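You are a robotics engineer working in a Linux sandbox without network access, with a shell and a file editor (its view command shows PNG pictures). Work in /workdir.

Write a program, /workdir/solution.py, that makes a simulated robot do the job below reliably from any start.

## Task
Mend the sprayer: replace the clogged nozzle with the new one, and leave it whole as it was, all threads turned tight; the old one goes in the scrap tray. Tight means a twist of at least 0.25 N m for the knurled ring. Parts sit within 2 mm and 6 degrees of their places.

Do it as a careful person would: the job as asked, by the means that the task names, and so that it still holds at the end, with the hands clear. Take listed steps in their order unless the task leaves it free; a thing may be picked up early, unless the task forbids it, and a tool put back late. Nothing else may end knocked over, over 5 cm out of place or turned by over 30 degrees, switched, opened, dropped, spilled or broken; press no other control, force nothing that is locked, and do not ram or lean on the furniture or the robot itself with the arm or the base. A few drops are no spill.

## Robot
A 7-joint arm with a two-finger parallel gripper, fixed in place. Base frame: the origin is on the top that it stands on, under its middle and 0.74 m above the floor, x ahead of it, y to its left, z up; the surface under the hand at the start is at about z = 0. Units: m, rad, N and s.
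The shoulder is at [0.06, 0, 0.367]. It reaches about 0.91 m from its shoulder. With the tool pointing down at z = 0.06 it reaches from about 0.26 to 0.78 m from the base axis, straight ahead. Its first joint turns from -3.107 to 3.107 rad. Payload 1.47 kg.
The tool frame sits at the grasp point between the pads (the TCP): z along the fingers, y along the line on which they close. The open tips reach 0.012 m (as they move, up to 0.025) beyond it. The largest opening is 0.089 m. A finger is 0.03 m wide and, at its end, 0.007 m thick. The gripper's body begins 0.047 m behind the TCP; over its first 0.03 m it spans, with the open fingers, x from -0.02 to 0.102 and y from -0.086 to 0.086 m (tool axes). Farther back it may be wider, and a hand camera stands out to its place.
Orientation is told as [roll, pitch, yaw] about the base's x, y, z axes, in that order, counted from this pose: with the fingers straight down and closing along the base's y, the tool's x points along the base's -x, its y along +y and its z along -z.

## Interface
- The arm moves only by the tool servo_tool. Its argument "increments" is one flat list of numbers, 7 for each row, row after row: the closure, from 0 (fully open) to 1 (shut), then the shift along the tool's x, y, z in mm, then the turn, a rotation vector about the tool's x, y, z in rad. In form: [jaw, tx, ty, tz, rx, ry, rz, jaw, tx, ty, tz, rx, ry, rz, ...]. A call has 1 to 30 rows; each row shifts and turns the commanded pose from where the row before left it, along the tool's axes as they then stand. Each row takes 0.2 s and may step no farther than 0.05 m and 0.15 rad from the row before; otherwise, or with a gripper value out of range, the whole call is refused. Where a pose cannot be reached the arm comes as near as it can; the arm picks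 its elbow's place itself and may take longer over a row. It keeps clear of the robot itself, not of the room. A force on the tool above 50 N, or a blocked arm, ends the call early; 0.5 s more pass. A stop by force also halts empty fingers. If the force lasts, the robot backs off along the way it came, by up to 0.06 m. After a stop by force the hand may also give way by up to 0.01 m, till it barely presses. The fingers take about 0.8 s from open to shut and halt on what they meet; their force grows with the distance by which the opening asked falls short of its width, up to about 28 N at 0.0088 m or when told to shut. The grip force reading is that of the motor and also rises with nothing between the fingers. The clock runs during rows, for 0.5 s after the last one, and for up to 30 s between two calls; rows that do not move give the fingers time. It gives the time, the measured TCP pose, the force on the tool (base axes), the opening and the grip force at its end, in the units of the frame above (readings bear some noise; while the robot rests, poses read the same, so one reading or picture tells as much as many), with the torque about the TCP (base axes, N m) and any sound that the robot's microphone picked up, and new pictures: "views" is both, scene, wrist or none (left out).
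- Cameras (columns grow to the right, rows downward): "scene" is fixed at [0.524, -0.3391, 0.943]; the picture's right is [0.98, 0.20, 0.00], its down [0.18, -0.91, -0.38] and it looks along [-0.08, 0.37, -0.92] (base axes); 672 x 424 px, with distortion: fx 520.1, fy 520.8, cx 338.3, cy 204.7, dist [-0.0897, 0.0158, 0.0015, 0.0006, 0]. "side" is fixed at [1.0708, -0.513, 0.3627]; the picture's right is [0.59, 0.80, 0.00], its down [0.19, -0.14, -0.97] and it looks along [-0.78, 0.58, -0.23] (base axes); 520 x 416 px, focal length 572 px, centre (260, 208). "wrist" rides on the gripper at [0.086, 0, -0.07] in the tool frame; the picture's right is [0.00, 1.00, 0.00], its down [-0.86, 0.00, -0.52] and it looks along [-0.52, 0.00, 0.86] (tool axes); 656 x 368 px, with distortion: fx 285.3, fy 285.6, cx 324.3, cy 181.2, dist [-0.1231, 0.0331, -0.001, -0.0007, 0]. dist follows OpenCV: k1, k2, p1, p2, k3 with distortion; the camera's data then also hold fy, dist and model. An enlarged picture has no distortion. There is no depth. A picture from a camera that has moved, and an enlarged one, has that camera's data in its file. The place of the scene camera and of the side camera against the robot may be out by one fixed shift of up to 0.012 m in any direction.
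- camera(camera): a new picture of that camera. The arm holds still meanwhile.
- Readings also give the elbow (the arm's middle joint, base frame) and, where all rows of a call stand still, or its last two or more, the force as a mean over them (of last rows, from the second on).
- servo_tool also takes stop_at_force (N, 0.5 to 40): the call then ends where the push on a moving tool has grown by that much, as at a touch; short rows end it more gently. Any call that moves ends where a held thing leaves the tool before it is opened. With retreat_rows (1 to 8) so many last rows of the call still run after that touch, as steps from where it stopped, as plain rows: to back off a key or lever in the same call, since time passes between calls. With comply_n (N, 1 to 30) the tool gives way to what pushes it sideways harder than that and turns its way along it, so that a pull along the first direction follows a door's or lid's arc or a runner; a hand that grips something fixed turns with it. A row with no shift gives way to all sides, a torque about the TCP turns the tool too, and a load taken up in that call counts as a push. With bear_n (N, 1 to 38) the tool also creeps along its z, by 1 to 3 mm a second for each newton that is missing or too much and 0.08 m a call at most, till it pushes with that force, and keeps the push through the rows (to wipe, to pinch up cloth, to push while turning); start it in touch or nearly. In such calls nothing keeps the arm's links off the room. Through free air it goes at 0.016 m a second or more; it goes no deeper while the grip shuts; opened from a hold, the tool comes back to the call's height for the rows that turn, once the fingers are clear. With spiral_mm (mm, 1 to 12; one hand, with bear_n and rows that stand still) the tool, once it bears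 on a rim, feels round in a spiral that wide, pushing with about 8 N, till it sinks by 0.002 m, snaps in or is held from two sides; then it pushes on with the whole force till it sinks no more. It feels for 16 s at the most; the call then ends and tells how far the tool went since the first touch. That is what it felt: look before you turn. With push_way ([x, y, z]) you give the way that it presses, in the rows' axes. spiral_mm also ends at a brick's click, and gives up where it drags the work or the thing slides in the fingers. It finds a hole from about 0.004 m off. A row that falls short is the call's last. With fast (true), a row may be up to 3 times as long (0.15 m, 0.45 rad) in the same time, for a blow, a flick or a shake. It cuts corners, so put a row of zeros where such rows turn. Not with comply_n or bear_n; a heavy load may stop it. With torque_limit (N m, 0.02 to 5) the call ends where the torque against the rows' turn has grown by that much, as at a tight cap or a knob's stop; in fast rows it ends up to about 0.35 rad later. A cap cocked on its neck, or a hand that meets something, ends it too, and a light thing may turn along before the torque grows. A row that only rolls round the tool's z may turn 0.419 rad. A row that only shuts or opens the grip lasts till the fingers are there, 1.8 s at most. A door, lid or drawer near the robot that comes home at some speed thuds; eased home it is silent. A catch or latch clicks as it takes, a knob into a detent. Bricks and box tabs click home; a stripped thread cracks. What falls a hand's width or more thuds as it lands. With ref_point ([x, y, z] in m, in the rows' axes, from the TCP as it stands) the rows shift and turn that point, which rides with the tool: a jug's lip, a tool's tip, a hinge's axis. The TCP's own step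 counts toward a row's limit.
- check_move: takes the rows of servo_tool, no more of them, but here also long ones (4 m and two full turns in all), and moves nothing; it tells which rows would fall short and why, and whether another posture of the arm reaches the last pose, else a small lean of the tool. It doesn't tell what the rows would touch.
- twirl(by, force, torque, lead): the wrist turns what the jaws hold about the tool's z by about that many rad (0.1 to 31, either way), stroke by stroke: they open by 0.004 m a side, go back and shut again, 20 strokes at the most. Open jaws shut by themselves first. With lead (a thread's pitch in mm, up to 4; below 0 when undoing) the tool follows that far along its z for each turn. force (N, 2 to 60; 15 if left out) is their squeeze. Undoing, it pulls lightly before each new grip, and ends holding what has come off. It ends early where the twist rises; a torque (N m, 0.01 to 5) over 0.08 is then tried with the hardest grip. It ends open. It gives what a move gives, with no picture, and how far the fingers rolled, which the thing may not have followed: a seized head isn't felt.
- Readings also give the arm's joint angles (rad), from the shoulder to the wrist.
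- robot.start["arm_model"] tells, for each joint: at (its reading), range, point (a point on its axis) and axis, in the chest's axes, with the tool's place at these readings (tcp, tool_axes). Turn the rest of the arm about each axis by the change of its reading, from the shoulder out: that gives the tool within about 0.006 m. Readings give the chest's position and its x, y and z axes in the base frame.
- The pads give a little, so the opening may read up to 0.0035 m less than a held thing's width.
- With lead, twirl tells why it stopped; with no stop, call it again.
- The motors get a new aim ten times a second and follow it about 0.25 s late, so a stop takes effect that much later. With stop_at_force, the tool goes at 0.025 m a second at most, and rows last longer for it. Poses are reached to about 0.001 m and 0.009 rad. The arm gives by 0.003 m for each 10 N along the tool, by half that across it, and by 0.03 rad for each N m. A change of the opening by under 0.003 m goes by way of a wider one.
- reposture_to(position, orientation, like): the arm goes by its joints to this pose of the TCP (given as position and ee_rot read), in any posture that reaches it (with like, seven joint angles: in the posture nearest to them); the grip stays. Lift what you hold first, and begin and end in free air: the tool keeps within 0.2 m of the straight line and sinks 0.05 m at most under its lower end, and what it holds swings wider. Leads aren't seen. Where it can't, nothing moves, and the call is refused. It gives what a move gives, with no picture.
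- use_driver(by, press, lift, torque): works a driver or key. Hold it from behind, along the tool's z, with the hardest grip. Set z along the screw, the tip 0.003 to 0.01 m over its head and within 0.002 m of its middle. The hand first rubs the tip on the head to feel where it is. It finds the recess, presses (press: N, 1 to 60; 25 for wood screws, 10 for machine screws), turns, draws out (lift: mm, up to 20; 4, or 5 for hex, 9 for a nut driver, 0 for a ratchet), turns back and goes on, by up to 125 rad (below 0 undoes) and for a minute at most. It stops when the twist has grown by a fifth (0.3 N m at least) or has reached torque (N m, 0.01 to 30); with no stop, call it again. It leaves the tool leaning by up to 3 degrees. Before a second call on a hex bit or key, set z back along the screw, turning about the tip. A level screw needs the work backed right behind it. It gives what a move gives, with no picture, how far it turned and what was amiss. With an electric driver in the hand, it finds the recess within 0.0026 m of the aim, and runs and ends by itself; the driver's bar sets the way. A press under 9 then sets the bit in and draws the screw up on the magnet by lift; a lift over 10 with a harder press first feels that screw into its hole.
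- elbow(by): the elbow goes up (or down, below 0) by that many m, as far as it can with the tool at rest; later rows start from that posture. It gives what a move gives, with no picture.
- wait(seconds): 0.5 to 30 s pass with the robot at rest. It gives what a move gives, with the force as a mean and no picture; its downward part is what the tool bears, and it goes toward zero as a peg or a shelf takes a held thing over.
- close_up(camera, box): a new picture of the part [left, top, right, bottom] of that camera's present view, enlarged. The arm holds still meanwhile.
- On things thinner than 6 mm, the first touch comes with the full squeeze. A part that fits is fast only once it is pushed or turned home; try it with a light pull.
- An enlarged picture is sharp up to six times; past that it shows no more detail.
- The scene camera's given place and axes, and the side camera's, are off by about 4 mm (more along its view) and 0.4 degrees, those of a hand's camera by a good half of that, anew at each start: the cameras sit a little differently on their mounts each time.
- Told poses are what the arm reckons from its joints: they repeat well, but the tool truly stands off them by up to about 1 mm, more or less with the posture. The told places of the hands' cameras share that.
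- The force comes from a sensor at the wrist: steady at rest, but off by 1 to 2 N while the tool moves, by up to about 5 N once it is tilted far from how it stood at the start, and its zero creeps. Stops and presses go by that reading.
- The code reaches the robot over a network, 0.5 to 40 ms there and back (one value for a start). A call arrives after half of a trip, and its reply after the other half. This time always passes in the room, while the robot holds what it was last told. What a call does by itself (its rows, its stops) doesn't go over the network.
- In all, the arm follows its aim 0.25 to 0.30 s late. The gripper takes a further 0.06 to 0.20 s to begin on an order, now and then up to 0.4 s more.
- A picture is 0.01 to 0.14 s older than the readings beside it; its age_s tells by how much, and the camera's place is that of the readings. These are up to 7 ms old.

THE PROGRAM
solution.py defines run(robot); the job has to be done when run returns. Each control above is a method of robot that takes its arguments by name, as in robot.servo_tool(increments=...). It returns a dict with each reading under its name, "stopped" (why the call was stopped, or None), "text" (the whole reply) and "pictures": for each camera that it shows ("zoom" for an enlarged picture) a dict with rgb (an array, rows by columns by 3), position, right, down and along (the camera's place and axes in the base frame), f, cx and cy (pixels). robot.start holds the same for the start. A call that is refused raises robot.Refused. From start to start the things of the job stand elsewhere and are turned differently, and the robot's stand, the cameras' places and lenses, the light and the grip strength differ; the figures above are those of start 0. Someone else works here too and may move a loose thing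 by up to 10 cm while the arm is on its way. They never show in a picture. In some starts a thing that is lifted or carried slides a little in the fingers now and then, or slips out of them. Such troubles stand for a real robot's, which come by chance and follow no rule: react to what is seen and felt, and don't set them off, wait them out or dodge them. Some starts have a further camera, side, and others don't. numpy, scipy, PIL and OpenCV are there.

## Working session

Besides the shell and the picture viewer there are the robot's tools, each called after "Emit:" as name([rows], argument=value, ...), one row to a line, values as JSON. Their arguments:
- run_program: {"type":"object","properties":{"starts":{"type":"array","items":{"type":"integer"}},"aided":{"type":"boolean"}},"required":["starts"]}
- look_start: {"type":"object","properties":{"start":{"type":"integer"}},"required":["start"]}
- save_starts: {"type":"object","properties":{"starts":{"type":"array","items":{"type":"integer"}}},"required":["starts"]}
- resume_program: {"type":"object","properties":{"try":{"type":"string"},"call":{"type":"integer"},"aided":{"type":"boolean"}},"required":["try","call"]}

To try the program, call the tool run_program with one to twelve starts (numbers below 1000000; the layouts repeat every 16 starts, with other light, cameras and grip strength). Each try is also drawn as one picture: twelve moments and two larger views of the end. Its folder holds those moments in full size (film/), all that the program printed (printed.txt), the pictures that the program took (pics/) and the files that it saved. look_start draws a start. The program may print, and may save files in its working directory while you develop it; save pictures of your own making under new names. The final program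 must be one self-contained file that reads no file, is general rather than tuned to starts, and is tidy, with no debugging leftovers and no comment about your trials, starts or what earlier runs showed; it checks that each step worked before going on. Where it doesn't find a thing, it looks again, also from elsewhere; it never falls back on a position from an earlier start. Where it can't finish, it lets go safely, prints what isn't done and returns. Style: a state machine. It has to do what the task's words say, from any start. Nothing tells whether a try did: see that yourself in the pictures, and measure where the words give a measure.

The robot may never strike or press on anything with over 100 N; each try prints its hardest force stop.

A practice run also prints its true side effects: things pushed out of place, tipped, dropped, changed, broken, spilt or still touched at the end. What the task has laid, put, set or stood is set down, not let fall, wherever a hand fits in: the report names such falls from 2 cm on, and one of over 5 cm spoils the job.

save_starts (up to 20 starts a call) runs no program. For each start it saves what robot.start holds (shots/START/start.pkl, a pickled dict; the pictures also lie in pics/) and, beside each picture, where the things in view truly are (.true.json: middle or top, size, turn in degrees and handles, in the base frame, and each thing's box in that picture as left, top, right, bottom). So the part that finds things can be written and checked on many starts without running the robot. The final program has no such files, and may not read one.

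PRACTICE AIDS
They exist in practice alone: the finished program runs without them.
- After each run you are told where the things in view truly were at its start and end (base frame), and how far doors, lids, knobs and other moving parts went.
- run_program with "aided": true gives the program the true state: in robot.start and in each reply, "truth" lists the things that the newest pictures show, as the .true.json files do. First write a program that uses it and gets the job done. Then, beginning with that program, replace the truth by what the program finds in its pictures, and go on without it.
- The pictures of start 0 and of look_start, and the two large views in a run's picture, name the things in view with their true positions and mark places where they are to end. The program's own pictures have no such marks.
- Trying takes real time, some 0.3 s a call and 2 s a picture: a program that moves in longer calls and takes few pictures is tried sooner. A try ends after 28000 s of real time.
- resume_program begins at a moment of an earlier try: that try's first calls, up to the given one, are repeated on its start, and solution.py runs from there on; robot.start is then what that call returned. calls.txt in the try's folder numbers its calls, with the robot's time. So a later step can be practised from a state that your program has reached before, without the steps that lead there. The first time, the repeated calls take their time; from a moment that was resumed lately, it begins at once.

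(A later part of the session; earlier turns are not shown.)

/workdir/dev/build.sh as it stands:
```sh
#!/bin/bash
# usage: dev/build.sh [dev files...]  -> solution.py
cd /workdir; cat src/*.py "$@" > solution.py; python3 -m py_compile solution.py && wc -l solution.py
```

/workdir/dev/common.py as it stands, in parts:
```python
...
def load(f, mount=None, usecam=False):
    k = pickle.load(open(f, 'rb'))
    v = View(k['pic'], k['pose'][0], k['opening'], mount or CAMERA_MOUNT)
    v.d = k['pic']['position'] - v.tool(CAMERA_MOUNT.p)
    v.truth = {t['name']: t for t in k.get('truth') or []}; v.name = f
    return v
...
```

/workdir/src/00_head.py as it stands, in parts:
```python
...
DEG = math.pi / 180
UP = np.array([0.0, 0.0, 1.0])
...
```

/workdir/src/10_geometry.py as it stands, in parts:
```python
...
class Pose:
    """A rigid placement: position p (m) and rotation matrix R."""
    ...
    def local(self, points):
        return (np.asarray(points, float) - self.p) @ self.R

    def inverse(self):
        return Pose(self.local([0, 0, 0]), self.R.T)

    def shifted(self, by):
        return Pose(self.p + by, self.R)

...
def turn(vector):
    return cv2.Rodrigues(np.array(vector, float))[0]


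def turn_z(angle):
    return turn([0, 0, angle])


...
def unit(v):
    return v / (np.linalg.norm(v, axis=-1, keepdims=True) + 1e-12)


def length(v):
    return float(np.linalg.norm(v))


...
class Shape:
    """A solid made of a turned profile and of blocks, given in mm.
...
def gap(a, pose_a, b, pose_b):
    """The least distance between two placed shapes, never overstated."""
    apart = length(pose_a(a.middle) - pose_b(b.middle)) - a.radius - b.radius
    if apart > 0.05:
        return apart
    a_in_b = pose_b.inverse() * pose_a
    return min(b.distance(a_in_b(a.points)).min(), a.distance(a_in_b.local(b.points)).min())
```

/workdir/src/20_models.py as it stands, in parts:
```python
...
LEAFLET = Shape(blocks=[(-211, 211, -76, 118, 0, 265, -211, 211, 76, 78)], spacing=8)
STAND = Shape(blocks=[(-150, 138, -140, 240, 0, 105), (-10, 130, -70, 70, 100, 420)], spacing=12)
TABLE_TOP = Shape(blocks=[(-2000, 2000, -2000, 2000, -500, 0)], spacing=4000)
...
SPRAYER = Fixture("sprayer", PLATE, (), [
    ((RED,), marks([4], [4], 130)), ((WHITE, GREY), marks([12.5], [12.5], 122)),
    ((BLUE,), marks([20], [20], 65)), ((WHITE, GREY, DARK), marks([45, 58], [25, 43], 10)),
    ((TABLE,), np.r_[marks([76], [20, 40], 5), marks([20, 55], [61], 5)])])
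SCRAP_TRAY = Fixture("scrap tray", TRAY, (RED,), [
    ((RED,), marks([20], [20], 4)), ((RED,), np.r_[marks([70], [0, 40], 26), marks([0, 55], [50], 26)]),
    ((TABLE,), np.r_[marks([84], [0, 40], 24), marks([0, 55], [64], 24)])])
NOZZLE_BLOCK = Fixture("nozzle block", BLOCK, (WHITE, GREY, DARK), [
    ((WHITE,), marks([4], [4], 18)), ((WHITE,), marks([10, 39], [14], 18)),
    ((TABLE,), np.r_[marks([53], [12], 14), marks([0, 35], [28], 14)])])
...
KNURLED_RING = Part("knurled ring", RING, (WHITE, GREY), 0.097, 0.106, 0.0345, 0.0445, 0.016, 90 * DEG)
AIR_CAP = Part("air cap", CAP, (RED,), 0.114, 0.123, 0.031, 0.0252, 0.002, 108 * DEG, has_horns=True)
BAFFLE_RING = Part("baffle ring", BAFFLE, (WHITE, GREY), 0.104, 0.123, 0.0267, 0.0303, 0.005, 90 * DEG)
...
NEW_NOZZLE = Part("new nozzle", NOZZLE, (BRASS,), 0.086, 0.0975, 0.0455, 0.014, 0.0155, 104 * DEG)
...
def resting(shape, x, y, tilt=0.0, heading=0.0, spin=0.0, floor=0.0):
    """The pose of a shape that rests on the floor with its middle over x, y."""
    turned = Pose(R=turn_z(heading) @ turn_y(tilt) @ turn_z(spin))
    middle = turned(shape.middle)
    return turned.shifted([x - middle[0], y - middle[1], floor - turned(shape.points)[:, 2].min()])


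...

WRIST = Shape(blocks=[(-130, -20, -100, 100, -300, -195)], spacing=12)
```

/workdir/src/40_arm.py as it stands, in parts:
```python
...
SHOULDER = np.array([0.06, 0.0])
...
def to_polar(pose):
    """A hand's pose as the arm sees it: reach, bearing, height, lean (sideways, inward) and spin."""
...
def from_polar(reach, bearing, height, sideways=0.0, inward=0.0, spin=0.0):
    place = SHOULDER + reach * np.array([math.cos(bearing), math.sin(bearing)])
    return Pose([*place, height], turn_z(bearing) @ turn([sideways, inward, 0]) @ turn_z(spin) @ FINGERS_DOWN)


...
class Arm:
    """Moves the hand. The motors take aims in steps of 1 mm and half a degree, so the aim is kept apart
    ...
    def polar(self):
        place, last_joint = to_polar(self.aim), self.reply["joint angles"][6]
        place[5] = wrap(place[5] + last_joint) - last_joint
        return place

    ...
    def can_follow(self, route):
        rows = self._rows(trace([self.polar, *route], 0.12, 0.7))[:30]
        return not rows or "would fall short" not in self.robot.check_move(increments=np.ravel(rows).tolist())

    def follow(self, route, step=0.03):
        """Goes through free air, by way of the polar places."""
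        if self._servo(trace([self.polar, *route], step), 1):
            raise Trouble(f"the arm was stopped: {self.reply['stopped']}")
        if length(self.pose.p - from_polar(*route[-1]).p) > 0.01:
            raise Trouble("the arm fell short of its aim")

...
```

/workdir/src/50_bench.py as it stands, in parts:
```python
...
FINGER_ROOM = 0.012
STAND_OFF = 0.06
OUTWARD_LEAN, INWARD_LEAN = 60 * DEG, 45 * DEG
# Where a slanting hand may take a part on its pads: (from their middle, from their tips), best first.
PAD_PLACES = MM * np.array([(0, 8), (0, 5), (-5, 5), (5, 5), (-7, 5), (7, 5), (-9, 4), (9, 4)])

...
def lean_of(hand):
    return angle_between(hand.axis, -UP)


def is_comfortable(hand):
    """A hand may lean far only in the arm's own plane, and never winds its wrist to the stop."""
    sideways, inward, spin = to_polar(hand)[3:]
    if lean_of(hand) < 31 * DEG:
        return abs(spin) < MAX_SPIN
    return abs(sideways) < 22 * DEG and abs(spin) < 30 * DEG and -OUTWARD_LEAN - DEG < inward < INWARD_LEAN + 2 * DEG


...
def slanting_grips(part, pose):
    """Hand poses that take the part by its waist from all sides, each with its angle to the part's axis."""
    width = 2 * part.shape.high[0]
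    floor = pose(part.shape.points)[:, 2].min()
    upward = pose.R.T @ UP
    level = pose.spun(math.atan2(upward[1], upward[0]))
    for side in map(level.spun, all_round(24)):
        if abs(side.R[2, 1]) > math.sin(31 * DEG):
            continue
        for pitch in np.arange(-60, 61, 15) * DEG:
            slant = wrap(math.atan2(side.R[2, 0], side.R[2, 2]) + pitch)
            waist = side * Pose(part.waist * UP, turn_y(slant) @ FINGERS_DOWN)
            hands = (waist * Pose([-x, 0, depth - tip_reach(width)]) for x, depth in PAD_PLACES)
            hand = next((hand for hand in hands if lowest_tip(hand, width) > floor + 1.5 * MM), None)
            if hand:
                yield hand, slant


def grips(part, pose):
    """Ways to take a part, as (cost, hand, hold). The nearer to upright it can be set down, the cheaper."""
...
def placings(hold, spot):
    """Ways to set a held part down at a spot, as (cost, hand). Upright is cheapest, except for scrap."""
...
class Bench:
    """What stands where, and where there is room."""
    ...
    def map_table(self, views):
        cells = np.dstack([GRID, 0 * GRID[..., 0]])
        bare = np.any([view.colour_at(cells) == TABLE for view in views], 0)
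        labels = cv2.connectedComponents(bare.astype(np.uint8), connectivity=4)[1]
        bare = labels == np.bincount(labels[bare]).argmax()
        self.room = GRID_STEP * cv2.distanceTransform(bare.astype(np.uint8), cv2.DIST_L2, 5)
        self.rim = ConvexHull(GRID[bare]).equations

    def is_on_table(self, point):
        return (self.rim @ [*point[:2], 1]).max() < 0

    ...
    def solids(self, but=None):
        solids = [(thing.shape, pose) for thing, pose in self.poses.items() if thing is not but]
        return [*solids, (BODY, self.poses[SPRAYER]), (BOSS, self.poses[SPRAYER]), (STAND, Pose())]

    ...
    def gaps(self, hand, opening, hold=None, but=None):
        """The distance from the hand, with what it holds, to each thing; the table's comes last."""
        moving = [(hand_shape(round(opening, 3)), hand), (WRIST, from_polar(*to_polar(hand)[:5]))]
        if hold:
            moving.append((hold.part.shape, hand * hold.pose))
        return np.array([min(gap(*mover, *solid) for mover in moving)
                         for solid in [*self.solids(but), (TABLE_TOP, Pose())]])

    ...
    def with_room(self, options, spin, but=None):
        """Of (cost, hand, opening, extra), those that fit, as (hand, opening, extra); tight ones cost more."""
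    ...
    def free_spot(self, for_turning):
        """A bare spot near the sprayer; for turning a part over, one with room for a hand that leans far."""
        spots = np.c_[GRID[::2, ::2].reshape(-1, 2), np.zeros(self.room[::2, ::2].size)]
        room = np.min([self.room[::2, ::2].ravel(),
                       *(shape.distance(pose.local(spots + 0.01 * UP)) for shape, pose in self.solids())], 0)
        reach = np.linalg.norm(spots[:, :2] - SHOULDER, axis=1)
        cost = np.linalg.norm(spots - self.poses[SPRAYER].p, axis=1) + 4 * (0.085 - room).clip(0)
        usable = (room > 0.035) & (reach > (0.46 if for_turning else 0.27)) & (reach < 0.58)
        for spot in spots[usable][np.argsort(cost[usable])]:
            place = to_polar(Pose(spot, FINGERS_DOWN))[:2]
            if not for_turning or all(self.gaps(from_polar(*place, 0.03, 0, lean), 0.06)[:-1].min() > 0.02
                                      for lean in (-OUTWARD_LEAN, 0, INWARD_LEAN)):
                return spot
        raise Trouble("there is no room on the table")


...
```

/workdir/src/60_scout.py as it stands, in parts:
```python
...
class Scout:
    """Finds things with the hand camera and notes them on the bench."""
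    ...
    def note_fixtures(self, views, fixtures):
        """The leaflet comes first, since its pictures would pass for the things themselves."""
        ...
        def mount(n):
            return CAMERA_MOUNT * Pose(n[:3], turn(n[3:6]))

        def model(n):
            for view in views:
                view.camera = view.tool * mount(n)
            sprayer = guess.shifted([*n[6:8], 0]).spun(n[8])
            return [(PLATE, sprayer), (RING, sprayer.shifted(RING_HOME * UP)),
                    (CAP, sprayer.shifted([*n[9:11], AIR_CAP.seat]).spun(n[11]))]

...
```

Emit:
run_program(starts=[11], aided=true)

```text
start 11: the program ran to its end; ended at 7 s after 257 calls; force stops 0; side effects: none; picture: runs/015_start11/film.png
truly, at the start (base frame, m): new nozzle middle [0.224, -0.095, 0.021], turned 90.0 degrees; air cap middle [0.325, -0.025, 0.127], turned 0.0 degrees; knurled ring middle [0.325, -0.025, 0.106], turned 0.0 degrees; scrap tray top [0.605, -0.065, 0.004], turned 0.0 degrees; leaflet middle [0.367, 0.203, 0.133], turned -3.0 degrees; nozzle block middle [0.47, 0.03, 0.009], turned 0.0 degrees
truly, at the end (base frame, m): new nozzle middle [0.224, -0.095, 0.021], turned 90.0 degrees; air cap middle [0.325, -0.025, 0.127], turned 0.0 degrees; knurled ring middle [0.325, -0.025, 0.106], turned 0.0 degrees; scrap tray top [0.605, -0.065, 0.004], turned 0.0 degrees; nozzle block middle [0.47, 0.03, 0.009], turned 0.0 degrees; leaflet middle [0.367, 0.203, 0.133], turned -3.0 degrees; scrap tray middle [0.605, -0.065, 0.014], turned 0.0 degrees
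```

```bash
cd /workdir; cat runs/015_start11/log.txt | cut -c1-150
```

```text
      #1 servo24  t5 p[0.4597, 0.0001, 0.3496] r[0.0, -0.005, 3.14] F[-0.1, -0.1, -0.1] T-0.01 op 0.0889/0.0 j7 0.12   
b 0.00 spin 0.0 lean  0:  140body 140body 140body 180der) 180der) 140der) 130body   .
b 0.00 spin 0.0 lean 10:  120body 130body 130der) 140body 120der) 110body 110body   .
b 0.00 spin 0.0 lean 20:  110body 110body   .   .   .   .   .   .
b 0.00 spin 0.0 lean 30:    .   .   .   .   .   .   .   .
b 0.00 spin 1.5 lean  0:  170body 170body 170body 180der) 180der) 150body 170body 130body
b 0.00 spin 1.5 lean 10:  160body 160body 160body 150body 150body 140body 150body 120body
b 0.00 spin 1.5 lean 20:  150body 150body 140body 140body 130body 130body 140body 120body
b 0.00 spin 1.5 lean 30:  130body 130body 130body 140body 130body 130body 120body   .
b 0.00 spin 2.5 lean  0:  170body 150body 150body 180der) 180der) 140der) 130body 110body
b 0.00 spin 2.5 lean 10:  150body 140body 130der) 140body 120der) 120body 120body 110body
b 0.00 spin 2.5 lean 20:  120body 120body 120body 120body 120body 110body 110body   .
b 0.00 spin 2.5 lean 30:  110body 120body 120body 120body 120body 110body   .   .
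b -0.55 spin 0.0 lean  0:  150body 150body 150body 180der) 180der) 140der) 130body   .
b -0.55 spin 0.0 lean 10:  140body 140body 140body 140body 120der) 110body 110body   .
b -0.55 spin 0.0 lean 20:  130body 130body 140body 140body   .   .   .   .
b -0.55 spin 0.0 lean 30:  130body 130body 150body 140body   .   .   .   .
b -0.55 spin 1.5 lean  0:  180body 180body 170body 180der) 180der) 150body 170body 130body
b -0.55 spin 1.5 lean 10:  170body 170body 150body 150body 150body 140body 140body 120body
b -0.55 spin 1.5 lean 20:  150body 150body 160body 140body 130body 130body 140body 120body
b -0.55 spin 1.5 lean 30:  140body 150body 150body 140body 130body 130body 120body   .
b -0.55 spin 2.5 lean  0:  190body 190body 160body 190body 180der) 140der) 140body 110body
b -0.55 spin 2.5 lean 10:  180body 170body 160body 150body 130body 120body 120body   .
b -0.55 spin 2.5 lean 20:  160body 160body 160body 140body 110body 110body 110body   .
b -0.55 spin 2.5 lean 30:  150body 150body 160body 110body 110body 110body   .   .
b 0.55 spin 0.0 lean  0:  150body 150body 160der) 180der) 180der) 140der) 130body   .
b 0.55 spin 0.0 lean 10:  150body 150body 140body 140body 120der) 110body 110body   .
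b 0.55 spin 0.0 lean 20:  130body 130body 140body 140body   .   .   .   .
b 0.55 spin 0.0 lean 30:  130body 130body 150body 140body   .   .   .   .
b -1.10 spin 0.0 lean  0:  180body 170body 140body 180der) 180der) 140der) 130body   .
b -1.10 spin 0.0 lean 10:  160body 160body 140body 150body 120der) 110body 120body   .
b -1.10 spin 0.0 lean 20:  160body 160body 150body 140body   .   .   .   .
b -1.10 spin 0.0 lean 30:  150body 150body 150body 140body   .   .   .   .
```

```bash
cd /workdir; cat > dev/e10.py <<'EOF'


import re
@logged
def run(robot):
    arm = Arm(robot); arm.jaw = 1.0
    def show(tag): print('!', tag, arm.reply['joint angles'], arm.reply['elbow'], arm.polar.round(2))
    show('start')
    print(robot.start['arm_model'] if 'arm_model' in robot.start else list(robot.start))
    up = arm.polar + [0, 0, 0.08, 0, 0, 0]
    print('! up', arm.can_follow([up]), 'out+up', arm.can_follow([up + [0.03, 0, 0, 0, 0, 0]]))
    arm.reply = robot.elbow(by=0.1); show('elbow'); print(arm.reply['text'][:400])
    print('! up', arm.can_follow([up]))
EOF
dev/build.sh dev/rec.py dev/e10.py; sed -n 150,160p runs/014_start5/calls.txt | cut -c1-200
```

```text
1529 solution.py
150 343.7 s check_move
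151 345.2 s servo_tool
152 346.8 s servo_tool
153 350.6 s servo_tool
154 351.6 s servo_tool
155 351.6 s close_up
156 353.4 s servo_tool
157 357.1 s servo_tool
158 357.4 s check_move
159 357.4 s check_move
160 357.5 s check_move
```

Emit:
resume_program(try="014_start5", call=157, aided=true)

```text
start 5: the program ran to its end; ended at 358 s after 4 calls; force stops 0; side effects: gun nozzle is still touched; picture: runs/016_start5/film.png
truly, at the start (base frame, m): new nozzle middle [0.265, 0.001, 0.021], turned -55.0 degrees; air cap middle [0.325, 0.125, 0.127], turned 0.0 degrees; knurled ring middle [0.325, 0.125, 0.106], turned 0.0 degrees; clogged nozzle middle [0.325, 0.125, 0.107], turned 0.0 degrees; scrap tray top [0.605, 0.085, 0.004], turned 0.0 degrees; leaflet middle [0.394, 0.406, 0.133], turned -10.0 degrees; nozzle block middle [0.47, 0.18, 0.009], turned 0.0 degrees
truly, at the end (base frame, m): new nozzle middle [0.265, 0.001, 0.081], turned -55.0 degrees; baffle ring middle [0.459, 0.08, 0.005], turned -12.0 degrees; air cap middle [0.32, 0.24, 0.013], turned 28.0 degrees; knurled ring middle [0.361, -0.019, 0.016], turned -15.0 degrees; clogged nozzle middle [0.605, 0.086, 0.025], turned 84.0 degrees; scrap tray top [0.605, 0.085, 0.004], turned 0.0 degrees; nozzle block middle [0.47, 0.18, 0.009], turned 0.0 degrees; scrap tray middle [0.605, 0.085, 0.014], turned 0.0 degrees; leaflet middle [0.394, 0.406, 0.133], turned -10.0 degrees
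! start [-0.215, -0.302, 0.377, 3.157, 0.382, 0.293, -1.791] [0.0249, 0.0271, 0.661] [ 0.2   0.    0.11 -0.    0.01  1.57]
! up False out+up True
! elbow [-0.213, -0.3, 0.377, 3.157, 0.382, 0.293, -1.791] [0.0249, 0.0271, 0.661] [ 0.2   0.    0.11 -0.    0.01  1.57]
! up False
```

```bash
cd /workdir; cat runs/016*/log.txt | cut -c1-1500; grep -E '#1 ' runs/015_start11/log.txt; python3 -c "
import pickle; s=pickle.load(open('shots/0/start.pkl','rb')); print(s['arm_model'])"
```

```text
! start [-0.215, -0.302, 0.377, 3.157, 0.382, 0.293, -1.791] [0.0249, 0.0271, 0.661] [ 0.2   0.    0.11 -0.    0.01  1.57]
{'at': [0.60284, 0.04154, 0.1117, 1.91393, -0.00541, 1.18613, -2.42409], 'range': [[-3.05433, 3.05433], [-2.02458, 2.05949], [-3.05433, 3.05433], [-0.05236, 3.15905], [-3.05433, 3.05433], [-1.65806, 3.10669], [-3.05433, 3.05433]], 'point': [[0.06, 0.0, 0.0], [0.06, 0.0, 0.0], [0.07, 0.0069, 0.2928], [0.1096, 0.0413, 0.2906], [0.3713, 0.2686, 0.234], [0.3713, 0.2686, 0.234], [0.4286, 0.3185, 0.1371]], 'axis': [[0.0, 0.0, 1.0], [-0.567, 0.8237, 0.0], [0.0342, 0.0235, 0.9991], [-0.6552, 0.7554, 0.0046], [0.6992, 0.6087, -0.375], [-0.6568, 0.7541, -0.0003], [0.0004, -0.0001, -1.0]], 'slides': [False, False, False, False, False, False, False], 'tcp': [0.4287, 0.3185, -0.0127], 'tool_axes': [[-1.0, 0.0009, -0.0004], [0.0009, 1.0, -0.0001], [0.0004, -0.0001, -1.0]]}
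      #1 short row 1 (row 1: the arm would meet the robot's body; short by 0.075 m and 0.0 rad; another posture of the arm reaches the last pose)
! up False out+up True
      #3 elbow {'by': 0.1} t358 p[0.2649, 0.0009, 0.1057] r[-0.007, -0.002, -1.571] F[0.5, 0.3, -0.9] T0.0 op 0.0136/27.5 j7 -1.79   
! elbow [-0.213, -0.3, 0.377, 3.157, 0.382, 0.293, -1.791] [0.0249, 0.0271, 0.661] [ 0.2   0.    0.11 -0.    0.01  1.57]
time_s: 358.1
position: [0.2649, 0.0009, 0.1057]
ee_rot: [-0.007, -0.002, -1.571]
contact_force: [0.5, 0.3, -0.9]
wrist_torque: [-0.04, 0.08, 0.0]
opening: 0.0136
finger_force: 27.5
joint angles: [-0.213, -0.3, 0.377, 3.157, 0.382, 0.293, -1.791]
elbow: [0.0249, 0.0271, 0.661]
out of reach, approached as far as the arm can: row 1
chest position: [0.0, 0.0001, 0.3672]
chest axes: [[1.0, 0.0, 0.0], 
      #4 short row 1 (row 1: the arm would meet the robot's body; short by 0.075 m and 0.0 rad; another posture of the arm reaches the last pose)
! up False
      #1 servo24  t5 p[0.4597, 0.0001, 0.3496] r[0.0, -0.005, 3.14] F[-0.1, -0.1, -0.1] T-0.01 op 0.0889/0.0 j7 0.12   
{'at': [-0.82013, -0.2145, 0.16109, 2.14675, 0.03665, 1.2069, 2.46598], 'range': [[-3.05433, 3.05433], [-2.02458, 2.05949], [-3.05433, 3.05433], [-0.05236, 3.15905], [-3.05433, 3.05433], [-1.65806, 3.10669], [-3.05433, 3.05433]], 'point': [[0.06, 0.0, 0.0], [0.06, 0.0, 0.0], [0.0175, 0.0456, 0.2863], [0.0582, 0.0143, 0.2974], [0.3312, -0.2009, 0.2478], [0.3312, -0.2009, 0.2478], [0.3905, -0.2485, 0.1508]], 'axis': [[0.0, 0.0, 1.0], [0.7313, 0.6821, 0.0], [-0.1452, 0.1556, 0.9771], [0.615, 0.7878, -0.0341], [0.7291, -0.5845, -0.356], [0.6256, 0.7802, 0.0001], [0.0, 0.0001, -1.0]], 'slides': [False, False, False, False, False, False, False], 'tcp': [0.3905, -0.2484, 0.001], 'tool_axes': [[-1.0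, 0.0003, 0.0], [0.0003, 1.0, 0.0001], [0.0, 0.0001, -1.0]]}
```

```bash
cd /workdir; python3 - <<'EOF'
p='src/20_models.py'; s=open(p).read()
s=s.replace("(-10, 130, -70, 70, 100, 420)","(5, 115, -55, 55, 100, 420)")
open(p,'w').write(s)
p='src/50_bench.py'; s=open(p).read()
s=s.replace('''    """A hand may lean far only in the arm's own plane, and never winds its wrist to the stop."""
    sideways, inward, spin = to_polar(hand)[3:]
''','''    """A hand may lean far only in the arm's own plane, and takes neither elbow nor wrist to its stop."""
    reach, _, _, sideways, inward, spin = to_polar(hand)
    if reach + 0.247 * math.sin(inward) - 0.076 * math.cos(inward) < NEAREST_WRIST:
        return False
''')
s=s.replace('''OUTWARD_LEAN, INWARD_LEAN = 60 * DEG, 45 * DEG
''','''OUTWARD_LEAN, INWARD_LEAN = 60 * DEG, 45 * DEG
NEAREST_WRIST = 0.138
''')
open(p,'w').write(s)
EOF
cat > dev/t_plan.py <<'EOF'
exec(open('/workdir/dev/common.py').read())
import time
def bench_of(run, upto=None):
    p, R, table = pickle.load(open(run + '/mount.pkl', 'rb'))
    views = [load(run + '/v%03d.pkl' % k, Pose(p, R)) for k in range(5)]
    class C: pass
    cam = C(); cam.mount = Pose(p, R); cam.table = table
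    b = Bench(); m = C(); m.arm = None; m.bench = b
    sc = Scout(cam, m); sc.note_fixtures(views, (SPRAYER, SCRAP_TRAY, NOZZLE_BLOCK)); b.map_table(views)
    return b, views
if __name__ == '__main__':
    b, views = bench_of('runs/014_start1')
    for t, p in b.poses.items(): print(t.name, p.p, p.yaw / DEG)
    b.poses[KNURLED_RING] = Pose([.34, -.059, 0]); b.poses[AIR_CAP] = Pose([.319, .2, 0]); b.poses[BAFFLE_RING] = Pose([.459, .061, 0])
    for r in (0.46, 0.52, 0.58):
        for be in np.arange(-1.2, 0.1, 0.2):
            p = from_polar(r, be, 0).p; i, j = int((p[0] + .1) / .01), int((p[1] + .9) / .01)
            print(r, round(be, 1), p[:2], 'room %.3f' % b.room[i, j], [(b.gaps(from_polar(r, be, .03, 0, l), .06)[:-1].min() * 1000).round() for l in (-OUTWARD_LEAN, 0, INWARD_LEAN)])
    im = np.clip(b.room / 0.1 * 255, 0, 255).astype(np.uint8)
    cv2.imwrite('/tmp/m.png', cv2.resize(im[::-1, ::-1], None, fx=5, fy=5, interpolation=0))
EOF
python3 dev/t_plan.py
```

```text
leaflet [0.34 0.36 0.  ] -12.196107032753357
sprayer [ 0.32  0.08 -0.  ] 179.8138826250464
scrap tray [ 0.61  0.03 -0.  ] 0.335751102777658
nozzle block [0.49 0.17 0.  ] -165.38401761058677
0.46 -1.2 [ 0.23 -0.43] room 0.000 [np.float64(-16.0), np.float64(63.0), np.float64(156.0)]
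0.46 -1.0 [ 0.31 -0.39] room 0.000 [np.float64(-17.0), np.float64(69.0), np.float64(163.0)]
0.46 -0.8 [ 0.38 -0.33] room 0.000 [np.float64(-12.0), np.float64(72.0), np.float64(166.0)]
0.46 -0.6 [ 0.44 -0.26] room 0.050 [np.float64(-2.0), np.float64(73.0), np.float64(104.0)]
0.46 -0.4 [ 0.48 -0.18] room 0.130 [np.float64(8.0), np.float64(53.0), np.float64(95.0)]
0.46 -0.2 [ 0.51 -0.09] room 0.096 [np.float64(-10.0), np.float64(19.0), np.float64(16.0)]
0.46 -0.0 [ 0.52 -0.  ] room 0.020 [np.float64(-30.0), np.float64(-3.0), np.float64(-4.0)]
0.52 -1.2 [ 0.25 -0.48] room 0.000 [np.float64(27.0), np.float64(78.0), np.float64(216.0)]
0.52 -1.0 [ 0.34 -0.44] room 0.000 [np.float64(26.0), np.float64(85.0), np.float64(222.0)]
0.52 -0.8 [ 0.42 -0.37] room 0.000 [np.float64(30.0), np.float64(88.0), np.float64(226.0)]
0.52 -0.6 [ 0.49 -0.29] room 0.010 [np.float64(-8.0), np.float64(89.0), np.float64(130.0)]
0.52 -0.4 [ 0.54 -0.2 ] room 0.100 [np.float64(-12.0), np.float64(87.0), np.float64(117.0)]
0.52 -0.2 [ 0.57 -0.1 ] room 0.100 [np.float64(-15.0), np.float64(26.0), np.float64(23.0)]
0.52 -0.0 [ 0.58 -0.  ] room 0.000 [np.float64(-46.0), np.float64(5.0), np.float64(-8.0)]
0.58 -1.2 [ 0.27 -0.54] room 0.000 [np.float64(59.0), np.float64(138.0), np.float64(275.0)]
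0.58 -1.0 [ 0.37 -0.49] room 0.000 [np.float64(65.0), np.float64(144.0), np.float64(281.0)]
0.58 -0.8 [ 0.46 -0.42] room 0.000 [np.float64(39.0), np.float64(148.0), np.float64(270.0)]
0.58 -0.6 [ 0.54 -0.33] room 0.000 [np.float64(17.0), np.float64(135.0), np.float64(163.0)]
0.58 -0.4 [ 0.59 -0.23] room 0.080 [np.float64(9.0), np.float64(111.0), np.float64(57.0)]
0.58 -0.2 [ 0.63 -0.12] room 0.110 [np.float64(6.0), np.float64(33.0), np.float64(31.0)]
0.58 -0.0 [ 0.64 -0.  ] room 0.000 [np.float64(-30.0), np.float64(5.0), np.float64(1.0)]
```

View /tmp/m.png

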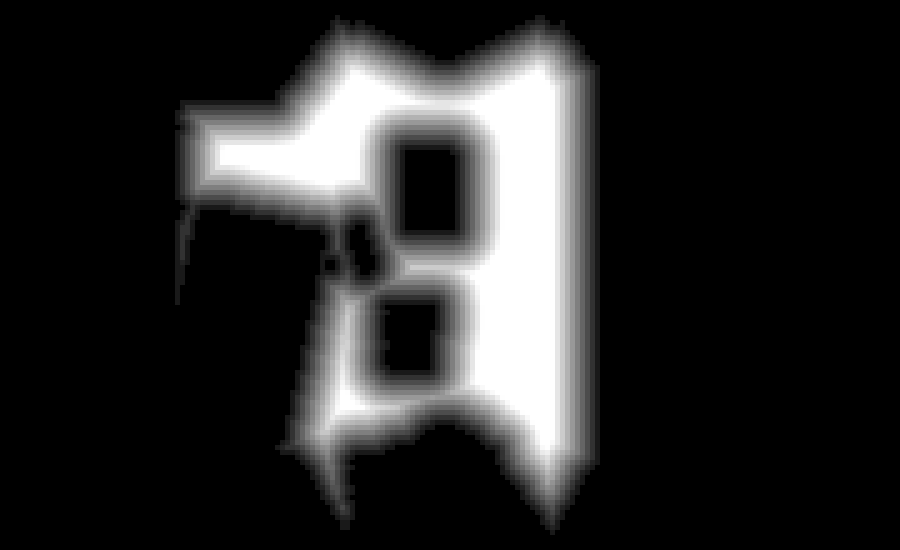

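```bash
cd /workdir; python3 - <<'EOF'
p='src/20_models.py'; s=open(p).read()
s=s.replace("WRIST = Shape(blocks=[(-130, -20, -100, 100, -300, -195)], spacing=12)",
"""WRIST = Shape(blocks=[(-130, -20, -100, 100, -300, -225),
                      (-130, -20, -100, 100, -225, -193, -98, -20, -100, 100)], spacing=12)""")
open(p,'w').write(s)
p='src/50_bench.py'; s=open(p).read()
s=s.replace("for pitch in np.arange(-60, 61, 15) * DEG:","for pitch in np.outer((1, -1), (0, 15, 30, 45, 53, 60)).ravel()[1:] * DEG:")
s=s.replace("""from_polar(*place, 0.03, 0, lean), 0.06)[:-1].min() > 0.02
                                      for lean in (-OUTWARD_LEAN, 0, INWARD_LEAN)):""","""from_polar(*place, 0.02, 0, lean), 0.06)[:-1].min() > 0.015
                                      for lean in (-53 * DEG, 0, INWARD_LEAN)):""")
open(p,'w').write(s)
EOF
cat > dev/t_dry.py <<'EOF'
__name__ = 'x'
exec(open('/workdir/dev/t_plan.py').read())
import multiprocessing as mp
RUNS = sorted(glob.glob('runs/014_*')) + ['runs/013_start0']
def first(b, options, but=None):
    return next(b.with_room(options, 0.0, but), None)
def sequence(b, part, pose, verbose=False):
    out = []
    for k in range(6):
        b.poses[part] = pose
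        g = first(b, [(c, h, hold.width + FINGER_ROOM, hold) for c, h, hold in grips(part, pose)], part)
        del b.poses[part]
        if not g: return out + ['NOGRIP']
        hand, _, hold = g
        if hold.is_straight: return out + ['ok']
        try: spot = b.free_spot(lean_of(hold.pose.inverse()) > 31 * DEG)
        except Trouble: return out + ['NOROOM']
        q = first(b, [(c, h, hold.width + FINGER_ROOM, None) for c, h in placings(hold, spot)])
        if not q: return out + ['NOPLACE slant %.0f' % (lean_of(hold.pose.inverse()) / DEG)]
        new = q[0] * hold.pose
        out.append('%.0f/%.0f>%.0f/%.0f' % (pose.tilt / DEG, lean_of(hand) / DEG, new.tilt / DEG, lean_of(q[0]) / DEG) + (' at %s gap %.0f' % (spot[:2], b.gaps(q[0], hold.width + FINGER_ROOM)[-1] * 1000) if verbose else ''))
        pose = resting(part.shape, *spot[:2]) if new.tilt < 10 * DEG else new.shifted(-UP * new(part.shape.points)[:, 2].min())
    return out + ['LOOP']
def job(run):
    b, views = bench_of(run); rng = np.random.default_rng(1); lines = []
    for part in (KNURLED_RING, AIR_CAP, BAFFLE_RING):
        b.poses[part] = resting(part.shape, *b.free_spot(False)[:2])
    parked = dict(b.poses)
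    for part, tilt in [(NEW_NOZZLE, NEW_NOZZLE.lying)] * 4 + [(NEW_NOZZLE, 0), (AIR_CAP, AIR_CAP.lying), (KNURLED_RING, 90 * DEG), (KNURLED_RING, math.pi), (BAFFLE_RING, 90 * DEG), (BAFFLE_RING, math.pi)]:
        b.poses = dict(parked); b.poses.pop(part, None)
        while True:
            xy = b.poses[SPRAYER].p[:2] + rng.uniform(-.2, .2, 2)
            pose = resting(part.shape, *xy, tilt, rng.uniform(0, 6.3))
            if b.is_on_table(pose.p) and length(xy - SHOULDER) > .17 and min(gap(part.shape, pose, *s) for s in b.solids()) > 0.002: break
        t0 = time.time(); r = sequence(b, part, pose, run.endswith('t1'))
        lines.append('%s %s %s %s %.0fs' % (run[-7:], part.name, xy, r, time.time() - t0))
    return lines
with mp.Pool(8) as pool:
    for L in pool.map(job, RUNS): print('\n'.join(L))
EOF
nproc; OMP_NUM_THREADS=1 timeout 550 python3 dev/t_dry.py
```

```text
2Traceback (most recent call last):
  File "/workdir/dev/t_dry.py", line 39, in <module>
    for L in pool.map(job, RUNS): print('\n'.join(L))
             ~~~~~~~~^^^^^^^^^^^
    return self._map_async(func, iterable, mapstar, chunksize).get()
           ~~~~~~~~~~~~~~~~~~~~~~~~~~~~~~~~~~~~~~~~~~~~~~~~~~~~~~~^^
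    raise self._value
    put(task)
    ~~~^^^^^^
    self._send_bytes(_ForkingPickler.dumps(obj))
                     ~~~~~~~~~~~~~~~~~~~~~^^^^^
    cls(buf, protocol).dump(obj)
    ~~~~~~~~~~~~~~~~~~~~~~~^^^^^
_pickle.PicklingError: Can't pickle <function job at 0x7f59865b7380>: import of module 'x' failed
```

```bash
cd /workdir; python3 - <<'EOF'
s=open('dev/t_dry.py').read()
s=s.replace("exec(open('/workdir/dev/t_plan.py').read())","exec(open('/workdir/dev/t_plan.py').read()); __name__ = '__main__'").replace("mp.Pool(8)","mp.Pool(2)").replace("pool.map","pool.imap").replace("print('\\n'.join(L))","print('\\n'.join(L), flush=True)")
open('dev/t_dry.py','w').write(s)
EOF
OMP_NUM_THREADS=1 OPENBLAS_NUM_THREADS=1 timeout 550 python3 dev/t_dry.py
```

```text
_start1 new nozzle [0.33 0.26] ['104/15>104/15 at [ 0.5  -0.16] gap 3', '104/30>104/30 at [ 0.5  -0.16] gap 2', '104/30>104/30 at [ 0.5  -0.16] gap 2', '104/30>104/30 at [ 0.5  -0.16] gap 2', '104/30>104/30 at [ 0.5  -0.16] gap 2', '104/30>104/30 at [ 0.5  -0.16] gap 2', 'LOOP'] 0s
_start1 new nozzle [0.5 0. ] ['NOGRIP'] 0s
_start1 new nozzle [0.26 0.19] ['104/30>104/30 at [ 0.5  -0.16] gap 2', '104/53>104/53 at [ 0.5  -0.16] gap 2', '104/53>104/53 at [ 0.5  -0.16] gap 2', '104/53>104/53 at [ 0.5  -0.16] gap 2', '104/53>104/53 at [ 0.5  -0.16] gap 2', '104/53>104/53 at [ 0.5  -0.16] gap 2', 'LOOP'] 0s
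_start1 new nozzle [ 0.23 -0.06] ['104/15>104/15 at [ 0.5  -0.16] gap 3', '104/30>104/30 at [ 0.5  -0.16] gap 2', '104/30>104/30 at [ 0.5  -0.16] gap 2', '104/30>104/30 at [ 0.5  -0.16] gap 2', '104/30>104/30 at [ 0.5  -0.16] gap 2', '104/30>104/30 at [ 0.5  -0.16] gap 2', 'LOOP'] 0s
_start1 new nozzle [0.43 0.12] ['ok'] 0s
_start1 air cap [ 0.36 -0.02] ['NOGRIP'] 0s
_start1 knurled ring [0.18 0.2 ] ['90/30>90/0 at [ 0.5  -0.16] gap 19', '90/45>8/37 at [ 0.5  -0.16] gap 5', 'ok'] 0s
_start1 knurled ring [ 0.44 -0.05] ['180/30>180/30 at [ 0.5  -0.16] gap 5', '180/53>90/37 at [ 0.5  -0.16] gap 8', '90/45>8/37 at [ 0.5  -0.16] gap 5', 'ok'] 0s
_start1 baffle ring [0.47 0.23] ['NOGRIP'] 0s
_start1 baffle ring [ 0.23 -0.12] ['NOGRIP'] 0s
start10 new nozzle [ 0.5  -0.05] ['NOGRIP'] 0s
start10 new nozzle [0.25 0.14] ['104/15>104/15', '104/30>104/30', '104/30>104/30', '104/30>104/30', '104/30>104/30', '104/30>104/30', 'LOOP'] 1s
start10 new nozzle [0.51 0.12] ['NOGRIP'] 0s
start10 new nozzle [ 0.23 -0.11] ['104/15>104/15', '104/30>104/30', '104/30>104/30', '104/30>104/30', '104/30>104/30', '104/30>104/30', 'LOOP'] 1s
start10 new nozzle [ 0.36 -0.07] ['ok'] 0s
start10 air cap [0.18 0.15] ['NOGRIP'] 0s
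start10 knurled ring [ 0.44 -0.1 ] ['90/30>90/30', '90/61>0/30', 'ok'] 0s
start10 knurled ring [ 0.2  -0.14] ['180/30>180/30', '180/53>90/37', '90/61>0/30', 'ok'] 1s
start10 baffle ring [ 0.23 -0.17] ['90/30>90/30', '90/45>8/37', 'ok'] 0s
start10 baffle ring [ 0.51 -0.11] ['NOGRIP'] 0s
start11 new nozzle [ 0.5 -0.1] ['NOGRIP'] 0s
start11 new nozzle [ 0.2  -0.12] ['NOGRIP'] 0s
start11 new nozzle [0.51 0.07] ['NOGRIP'] 0s
start11 new nozzle [ 0.23 -0.16] ['104/30>104/30', '104/53>104/53', '104/53>104/53', '104/53>104/53', '104/53>104/53', '104/53>104/53', 'LOOP'] 1s
start11 new nozzle [ 0.36 -0.12] ['ok'] 0s
start11 air cap [ 0.44 -0.15] ['108/30>108/30', '108/45>108/45', '108/45>108/45', '108/45>108/45', '108/45>108/45', '108/45>108/45', 'LOOP'] 1s
start11 knurled ring [ 0.2  -0.19] ['90/30>8/52', 'ok'] 0s
start11 knurled ring [ 0.23 -0.22] ['180/30>180/30', '180/53>90/37', '90/45>8/37', 'ok'] 1s
start11 baffle ring [ 0.51 -0.16] ['90/45>8/37', 'ok'] 0s
start11 baffle ring [ 0.48 -0.05] ['NOGRIP'] 0s
start15 new nozzle [0.45 0.  ] ['NOGRIP'] 0s
start15 new nozzle [0.21 0.19] ['NOGRIP'] 0s
start15 new nozzle [ 0.25 -0.07] ['104/15>104/15', '104/53>104/53', '104/53>104/53', '104/53>104/53', '104/53>104/53', '104/53>104/53', 'LOOP'] 0s
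start15 new nozzle [0.46 0.17] ['NOGRIP'] 0s
start15 new nozzle [ 0.28 -0.08] ['ok'] 0s
start15 air cap [ 0.31 -0.02] ['108/21>108/14', '108/45>108/45', '108/45>108/45', '108/45>108/45', '108/45>108/45', '108/45>108/45', 'LOOP'] 0s
start15 knurled ring [ 0.39 -0.05] ['90/30>90/30', '90/45>8/37', 'ok'] 0s
start15 knurled ring [ 0.18 -0.12] ['180/30>180/30', '180/45>180/45', '180/53>90/37', '90/45>8/37', 'ok'] 0s
start15 baffle ring [0.36 0.21] ['90/15>90/0', '90/45>8/37', 'ok'] 0s
start15 baffle ring [ 0.46 -0.06] ['NOGRIP'] 0s
_start2 new nozzle [ 0.6  -0.05] ['NOGRIP'] 0s
_start2 new nozzle [ 0.55 -0.01] ['104/15>104/15', '104/53>104/53', '104/53>104/53', '104/53>104/53', '104/53>104/53', '104/53>104/53', 'LOOP'] 0s
_start2 new nozzle [0.23 0.13] ['104/0>104/0', '104/53>104/53', '104/53>104/53', '104/53>104/53', '104/53>104/53', '104/53>104/53', 'LOOP'] 0s
_start2 new nozzle [0.35 0.14] ['104/15>104/15', '104/53>104/53', '104/53>104/53', '104/53>104/53', '104/53>104/53', '104/53>104/53', 'LOOP'] 0s
_start2 new nozzle [ 0.3  -0.07] ['ok'] 0s
_start2 air cap [0.33 0.02] ['108/14>108/1', '108/30>108/30', '108/30>108/30', '108/30>108/30', '108/30>108/30', '108/30>108/30', 'LOOP'] 0s
_start2 knurled ring [ 0.43 -0.13] ['90/30>90/30', '90/45>8/37', 'ok'] 0s
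_start2 knurled ring [0.24 0.04] ['180/30>180/30', '180/53>90/37', '90/45>8/37', 'ok'] 0s
_start2 baffle ring [0.25 0.08] ['90/30>90/30', '90/53>0/37', 'ok'] 0s
_start2 baffle ring [ 0.46 -0.07] ['NOGRIP'] 0s
_start4 new nozzle [0.65 0.  ] ['NOGRIP'] 0s
_start4 new nozzle [0.6  0.04] ['104/15>104/15', '104/60>8/36', 'ok'] 0s
_start4 new nozzle [0.28 0.18] ['104/0>104/0', '104/60>8/36', 'ok'] 0s
_start4 new nozzle [0.41 0.19] ['104/15>104/15', '104/60>8/36', 'ok'] 0s
_start4 new nozzle [ 0.36 -0.02] ['ok'] 0s
_start4 air cap [0.39 0.07] ['108/15>108/15', '108/30>108/30', '108/30>108/30', '108/30>108/30', '108/30>108/30', '108/30>108/30', 'LOOP'] 1s
_start4 knurled ring [ 0.48 -0.08] ['90/30>90/30', '90/53>0/37', 'ok'] 0s
_start4 knurled ring [0.3  0.13] ['180/30>180/30', '180/53>90/37', '90/53>0/37', 'ok'] 0s
_start4 baffle ring [ 0.51 -0.02] ['NOGRIP'] 0s
_start4 baffle ring [0.33 0.21] ['NOGRIP'] 0s
_start5 new nozzle [0.5  0.05] ['NOGRIP'] 0s
_start5 new nozzle [0.25 0.24] ['104/30>104/30', '104/53>104/53', '104/53>104/53', '104/53>104/53', '104/53>104/53', '104/53>104/53', 'LOOP'] 0s
_start5 new nozzle [ 0.3  -0.02] ['104/0>104/0', '104/53>104/53', '104/53>104/53', '104/53>104/53', '104/53>104/53', '104/53>104/53', 'LOOP'] 0s
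_start5 new nozzle [0.51 0.22] ['NOGRIP'] 0s
_start5 new nozzle [ 0.23 -0.01] ['0/15>0/15', 'ok'] 0s
_start5 air cap [0.36 0.03] ['108/21>108/14', '108/45>108/45', '108/45>108/45', '108/45>108/45', '108/45>108/45', '108/45>108/45', 'LOOP'] 0s
_start5 knurled ring [0.18 0.26] ['90/30>90/0', '90/53>0/37', 'ok'] 0s
_start5 knurled ring [0.44 0.01] ['180/30>180/30', '180/53>90/37', '90/53>0/37', 'ok'] 0s
_start5 baffle ring [0.47 0.28] ['NOGRIP'] 0s
_start5 baffle ring [ 0.23 -0.07] ['NOGRIP'] 0s
_start8 new nozzle [0.29 0.01] ['104/30>104/30', '104/53>104/53', '104/53>104/53', '104/53>104/53', '104/53>104/53', '104/53>104/53', 'LOOP'] 1s
_start8 new nozzle [ 0.19 -0.31] ['NOGRIP'] 0s
_start8 new nozzle [ 0.39 -0.13] ['104/15>104/15', '104/30>104/30', '104/30>104/30', '104/30>104/30', '104/30>104/30', '104/30>104/30', 'LOOP'] 0s
_start8 new nozzle [ 0.32 -0.27] ['104/0>104/0', '104/30>104/30', '104/30>104/30', '104/30>104/30', '104/30>104/30', '104/30>104/30', 'LOOP'] 1s
_start8 new nozzle [ 0.4 -0.3] ['ok'] 0s
_start8 air cap [ 0.16 -0.34] ['108/30>108/30', '108/30>108/30', '108/30>108/30', '108/30>108/30', '108/30>108/30', '108/30>108/30', 'LOOP'] 0s
_start8 knurled ring [ 0.19 -0.37] ['90/30>90/30', '90/45>8/37', 'ok'] 0s
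_start8 knurled ring [ 0.15 -0.22] ['180/30>180/30', '180/53>90/37', '90/45>8/37', 'ok'] 0s
_start8 baffle ring [ 0.36 -0.3 ] ['90/47>8/37', 'ok'] 0s
_start8 baffle ring [ 0.08 -0.27] ['NOGRIP'] 0s
_start0 new nozzle [ 0.5  -0.05] ['NOGRIP'] 0s
_start0 new nozzle [ 0.45 -0.01] ['104/15>104/15', '104/53>104/53', '104/53>104/53', '104/53>104/53', '104/53>104/53', '104/53>104/53', 'LOOP'] 0s
_start0 new nozzle [0.26 0.14] ['104/15>104/15', '104/53>104/53', '104/53>104/53', '104/53>104/53', '104/53>104/53', '104/53>104/53', 'LOOP'] 0s
_start0 new nozzle [0.51 0.12] ['NOGRIP'] 0s
_start0 new nozzle [ 0.23 -0.11] ['0/15>0/15', 'ok'] 0s
_start0 air cap [ 0.36 -0.07] ['108/30>108/30', '108/45>108/45', '108/45>108/45', '108/45>108/45', '108/45>108/45', '108/45>108/45', 'LOOP'] 1s
_start0 knurled ring [0.18 0.15] ['90/30>90/0', '90/45>8/37', 'ok'] 0s
_start0 knurled ring [ 0.2  -0.14] ['180/30>180/30', '180/53>90/37', '90/45>8/37', 'ok'] 0s
_start0 baffle ring [ 0.23 -0.17] ['90/30>90/30', '90/45>8/37', 'ok'] 0s
_start0 baffle ring [0.41 0.16] ['NOGRIP'] 0s
```

```bash
cd /workdir; cat > dev/e11.py <<'EOF'


def fk(model, q):
    T = Pose(); pts = []
    for at, a, p, ax in zip(model['at'], q, model['point'], model['axis']):
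        pts.append(T(p)); T = T * Pose(p, turn(unit(np.array(ax)) * (a - at))) * Pose(-np.array(p))
    return np.array(pts) + [0, 0, 0.367]
@logged
def run(robot):
    arm = Arm(robot); model = robot.start['arm_model']
    arm.follow([np.array([0.4, -0.4, 0.3, 0, 0, 0])])
    for reach in (0.3, 0.42, 0.56):
        for way in (90, -90, 60, -60, 130, -130):   # direction in which the fingers point, from outward
            spin = way * DEG; lean_axis = np.array([math.sin(spin), -math.cos(spin)])
            for lean in (0, 60, -42, 0):
                z = 0.17 if lean == 0 else 0.15
                place = np.array([reach, -0.65, z, *(lean * DEG * lean_axis), spin])
                ok = arm.can_follow([place])
                if not ok: print('@ r %.2f way %4d lean %3d cannot' % (reach, way, lean)); continue
                try: arm.follow([place])
                except Trouble as e: print('@', e)
                q = arm.reply['joint angles']; pts = fk(model, q); R = turn_z(0.65)
                if lean: print('@ r %.2f way %4d lean %3d' % (reach, way, lean), np.round(q, 2), 'elbow', (R @ (pts[3] - [.06, 0, 0])).round(2), 'wrist in tool', arm.pose.local(pts[5]).round(3), 'fore', (R @ unit(pts[5] - pts[3])).round(2), 'camz %.2f' % arm.pose.R[2, 0])
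EOF
dev/build.sh dev/rec.py dev/e11.py
```

```text
1543 solution.py
```

Emit:
run_program(starts=[1], aided=true)

```text
start 1: the program ran to its end; ended at 236 s after 146 calls; force stops 0; side effects: none; picture: runs/017_start1/film.png
truly, at the start (base frame, m): new nozzle middle [0.464, 0.233, 0.01], turned 175.0 degrees; air cap middle [0.325, 0.075, 0.127], turned 0.0 degrees; knurled ring middle [0.325, 0.075, 0.106], turned 0.0 degrees; scrap tray top [0.605, 0.035, 0.004], turned 0.0 degrees; leaflet middle [0.337, 0.383, 0.133], turned -12.0 degrees; nozzle block middle [0.492, 0.171, 0.009], turned 15.0 degrees
truly, at the end (base frame, m): new nozzle middle [0.464, 0.233, 0.01], turned 175.0 degrees; air cap middle [0.325, 0.075, 0.127], turned 0.0 degrees; knurled ring middle [0.325, 0.075, 0.106], turned 0.0 degrees; scrap tray top [0.605, 0.035, 0.004], turned 0.0 degrees; scrap tray middle [0.605, 0.035, 0.014], turned 0.0 degrees
```

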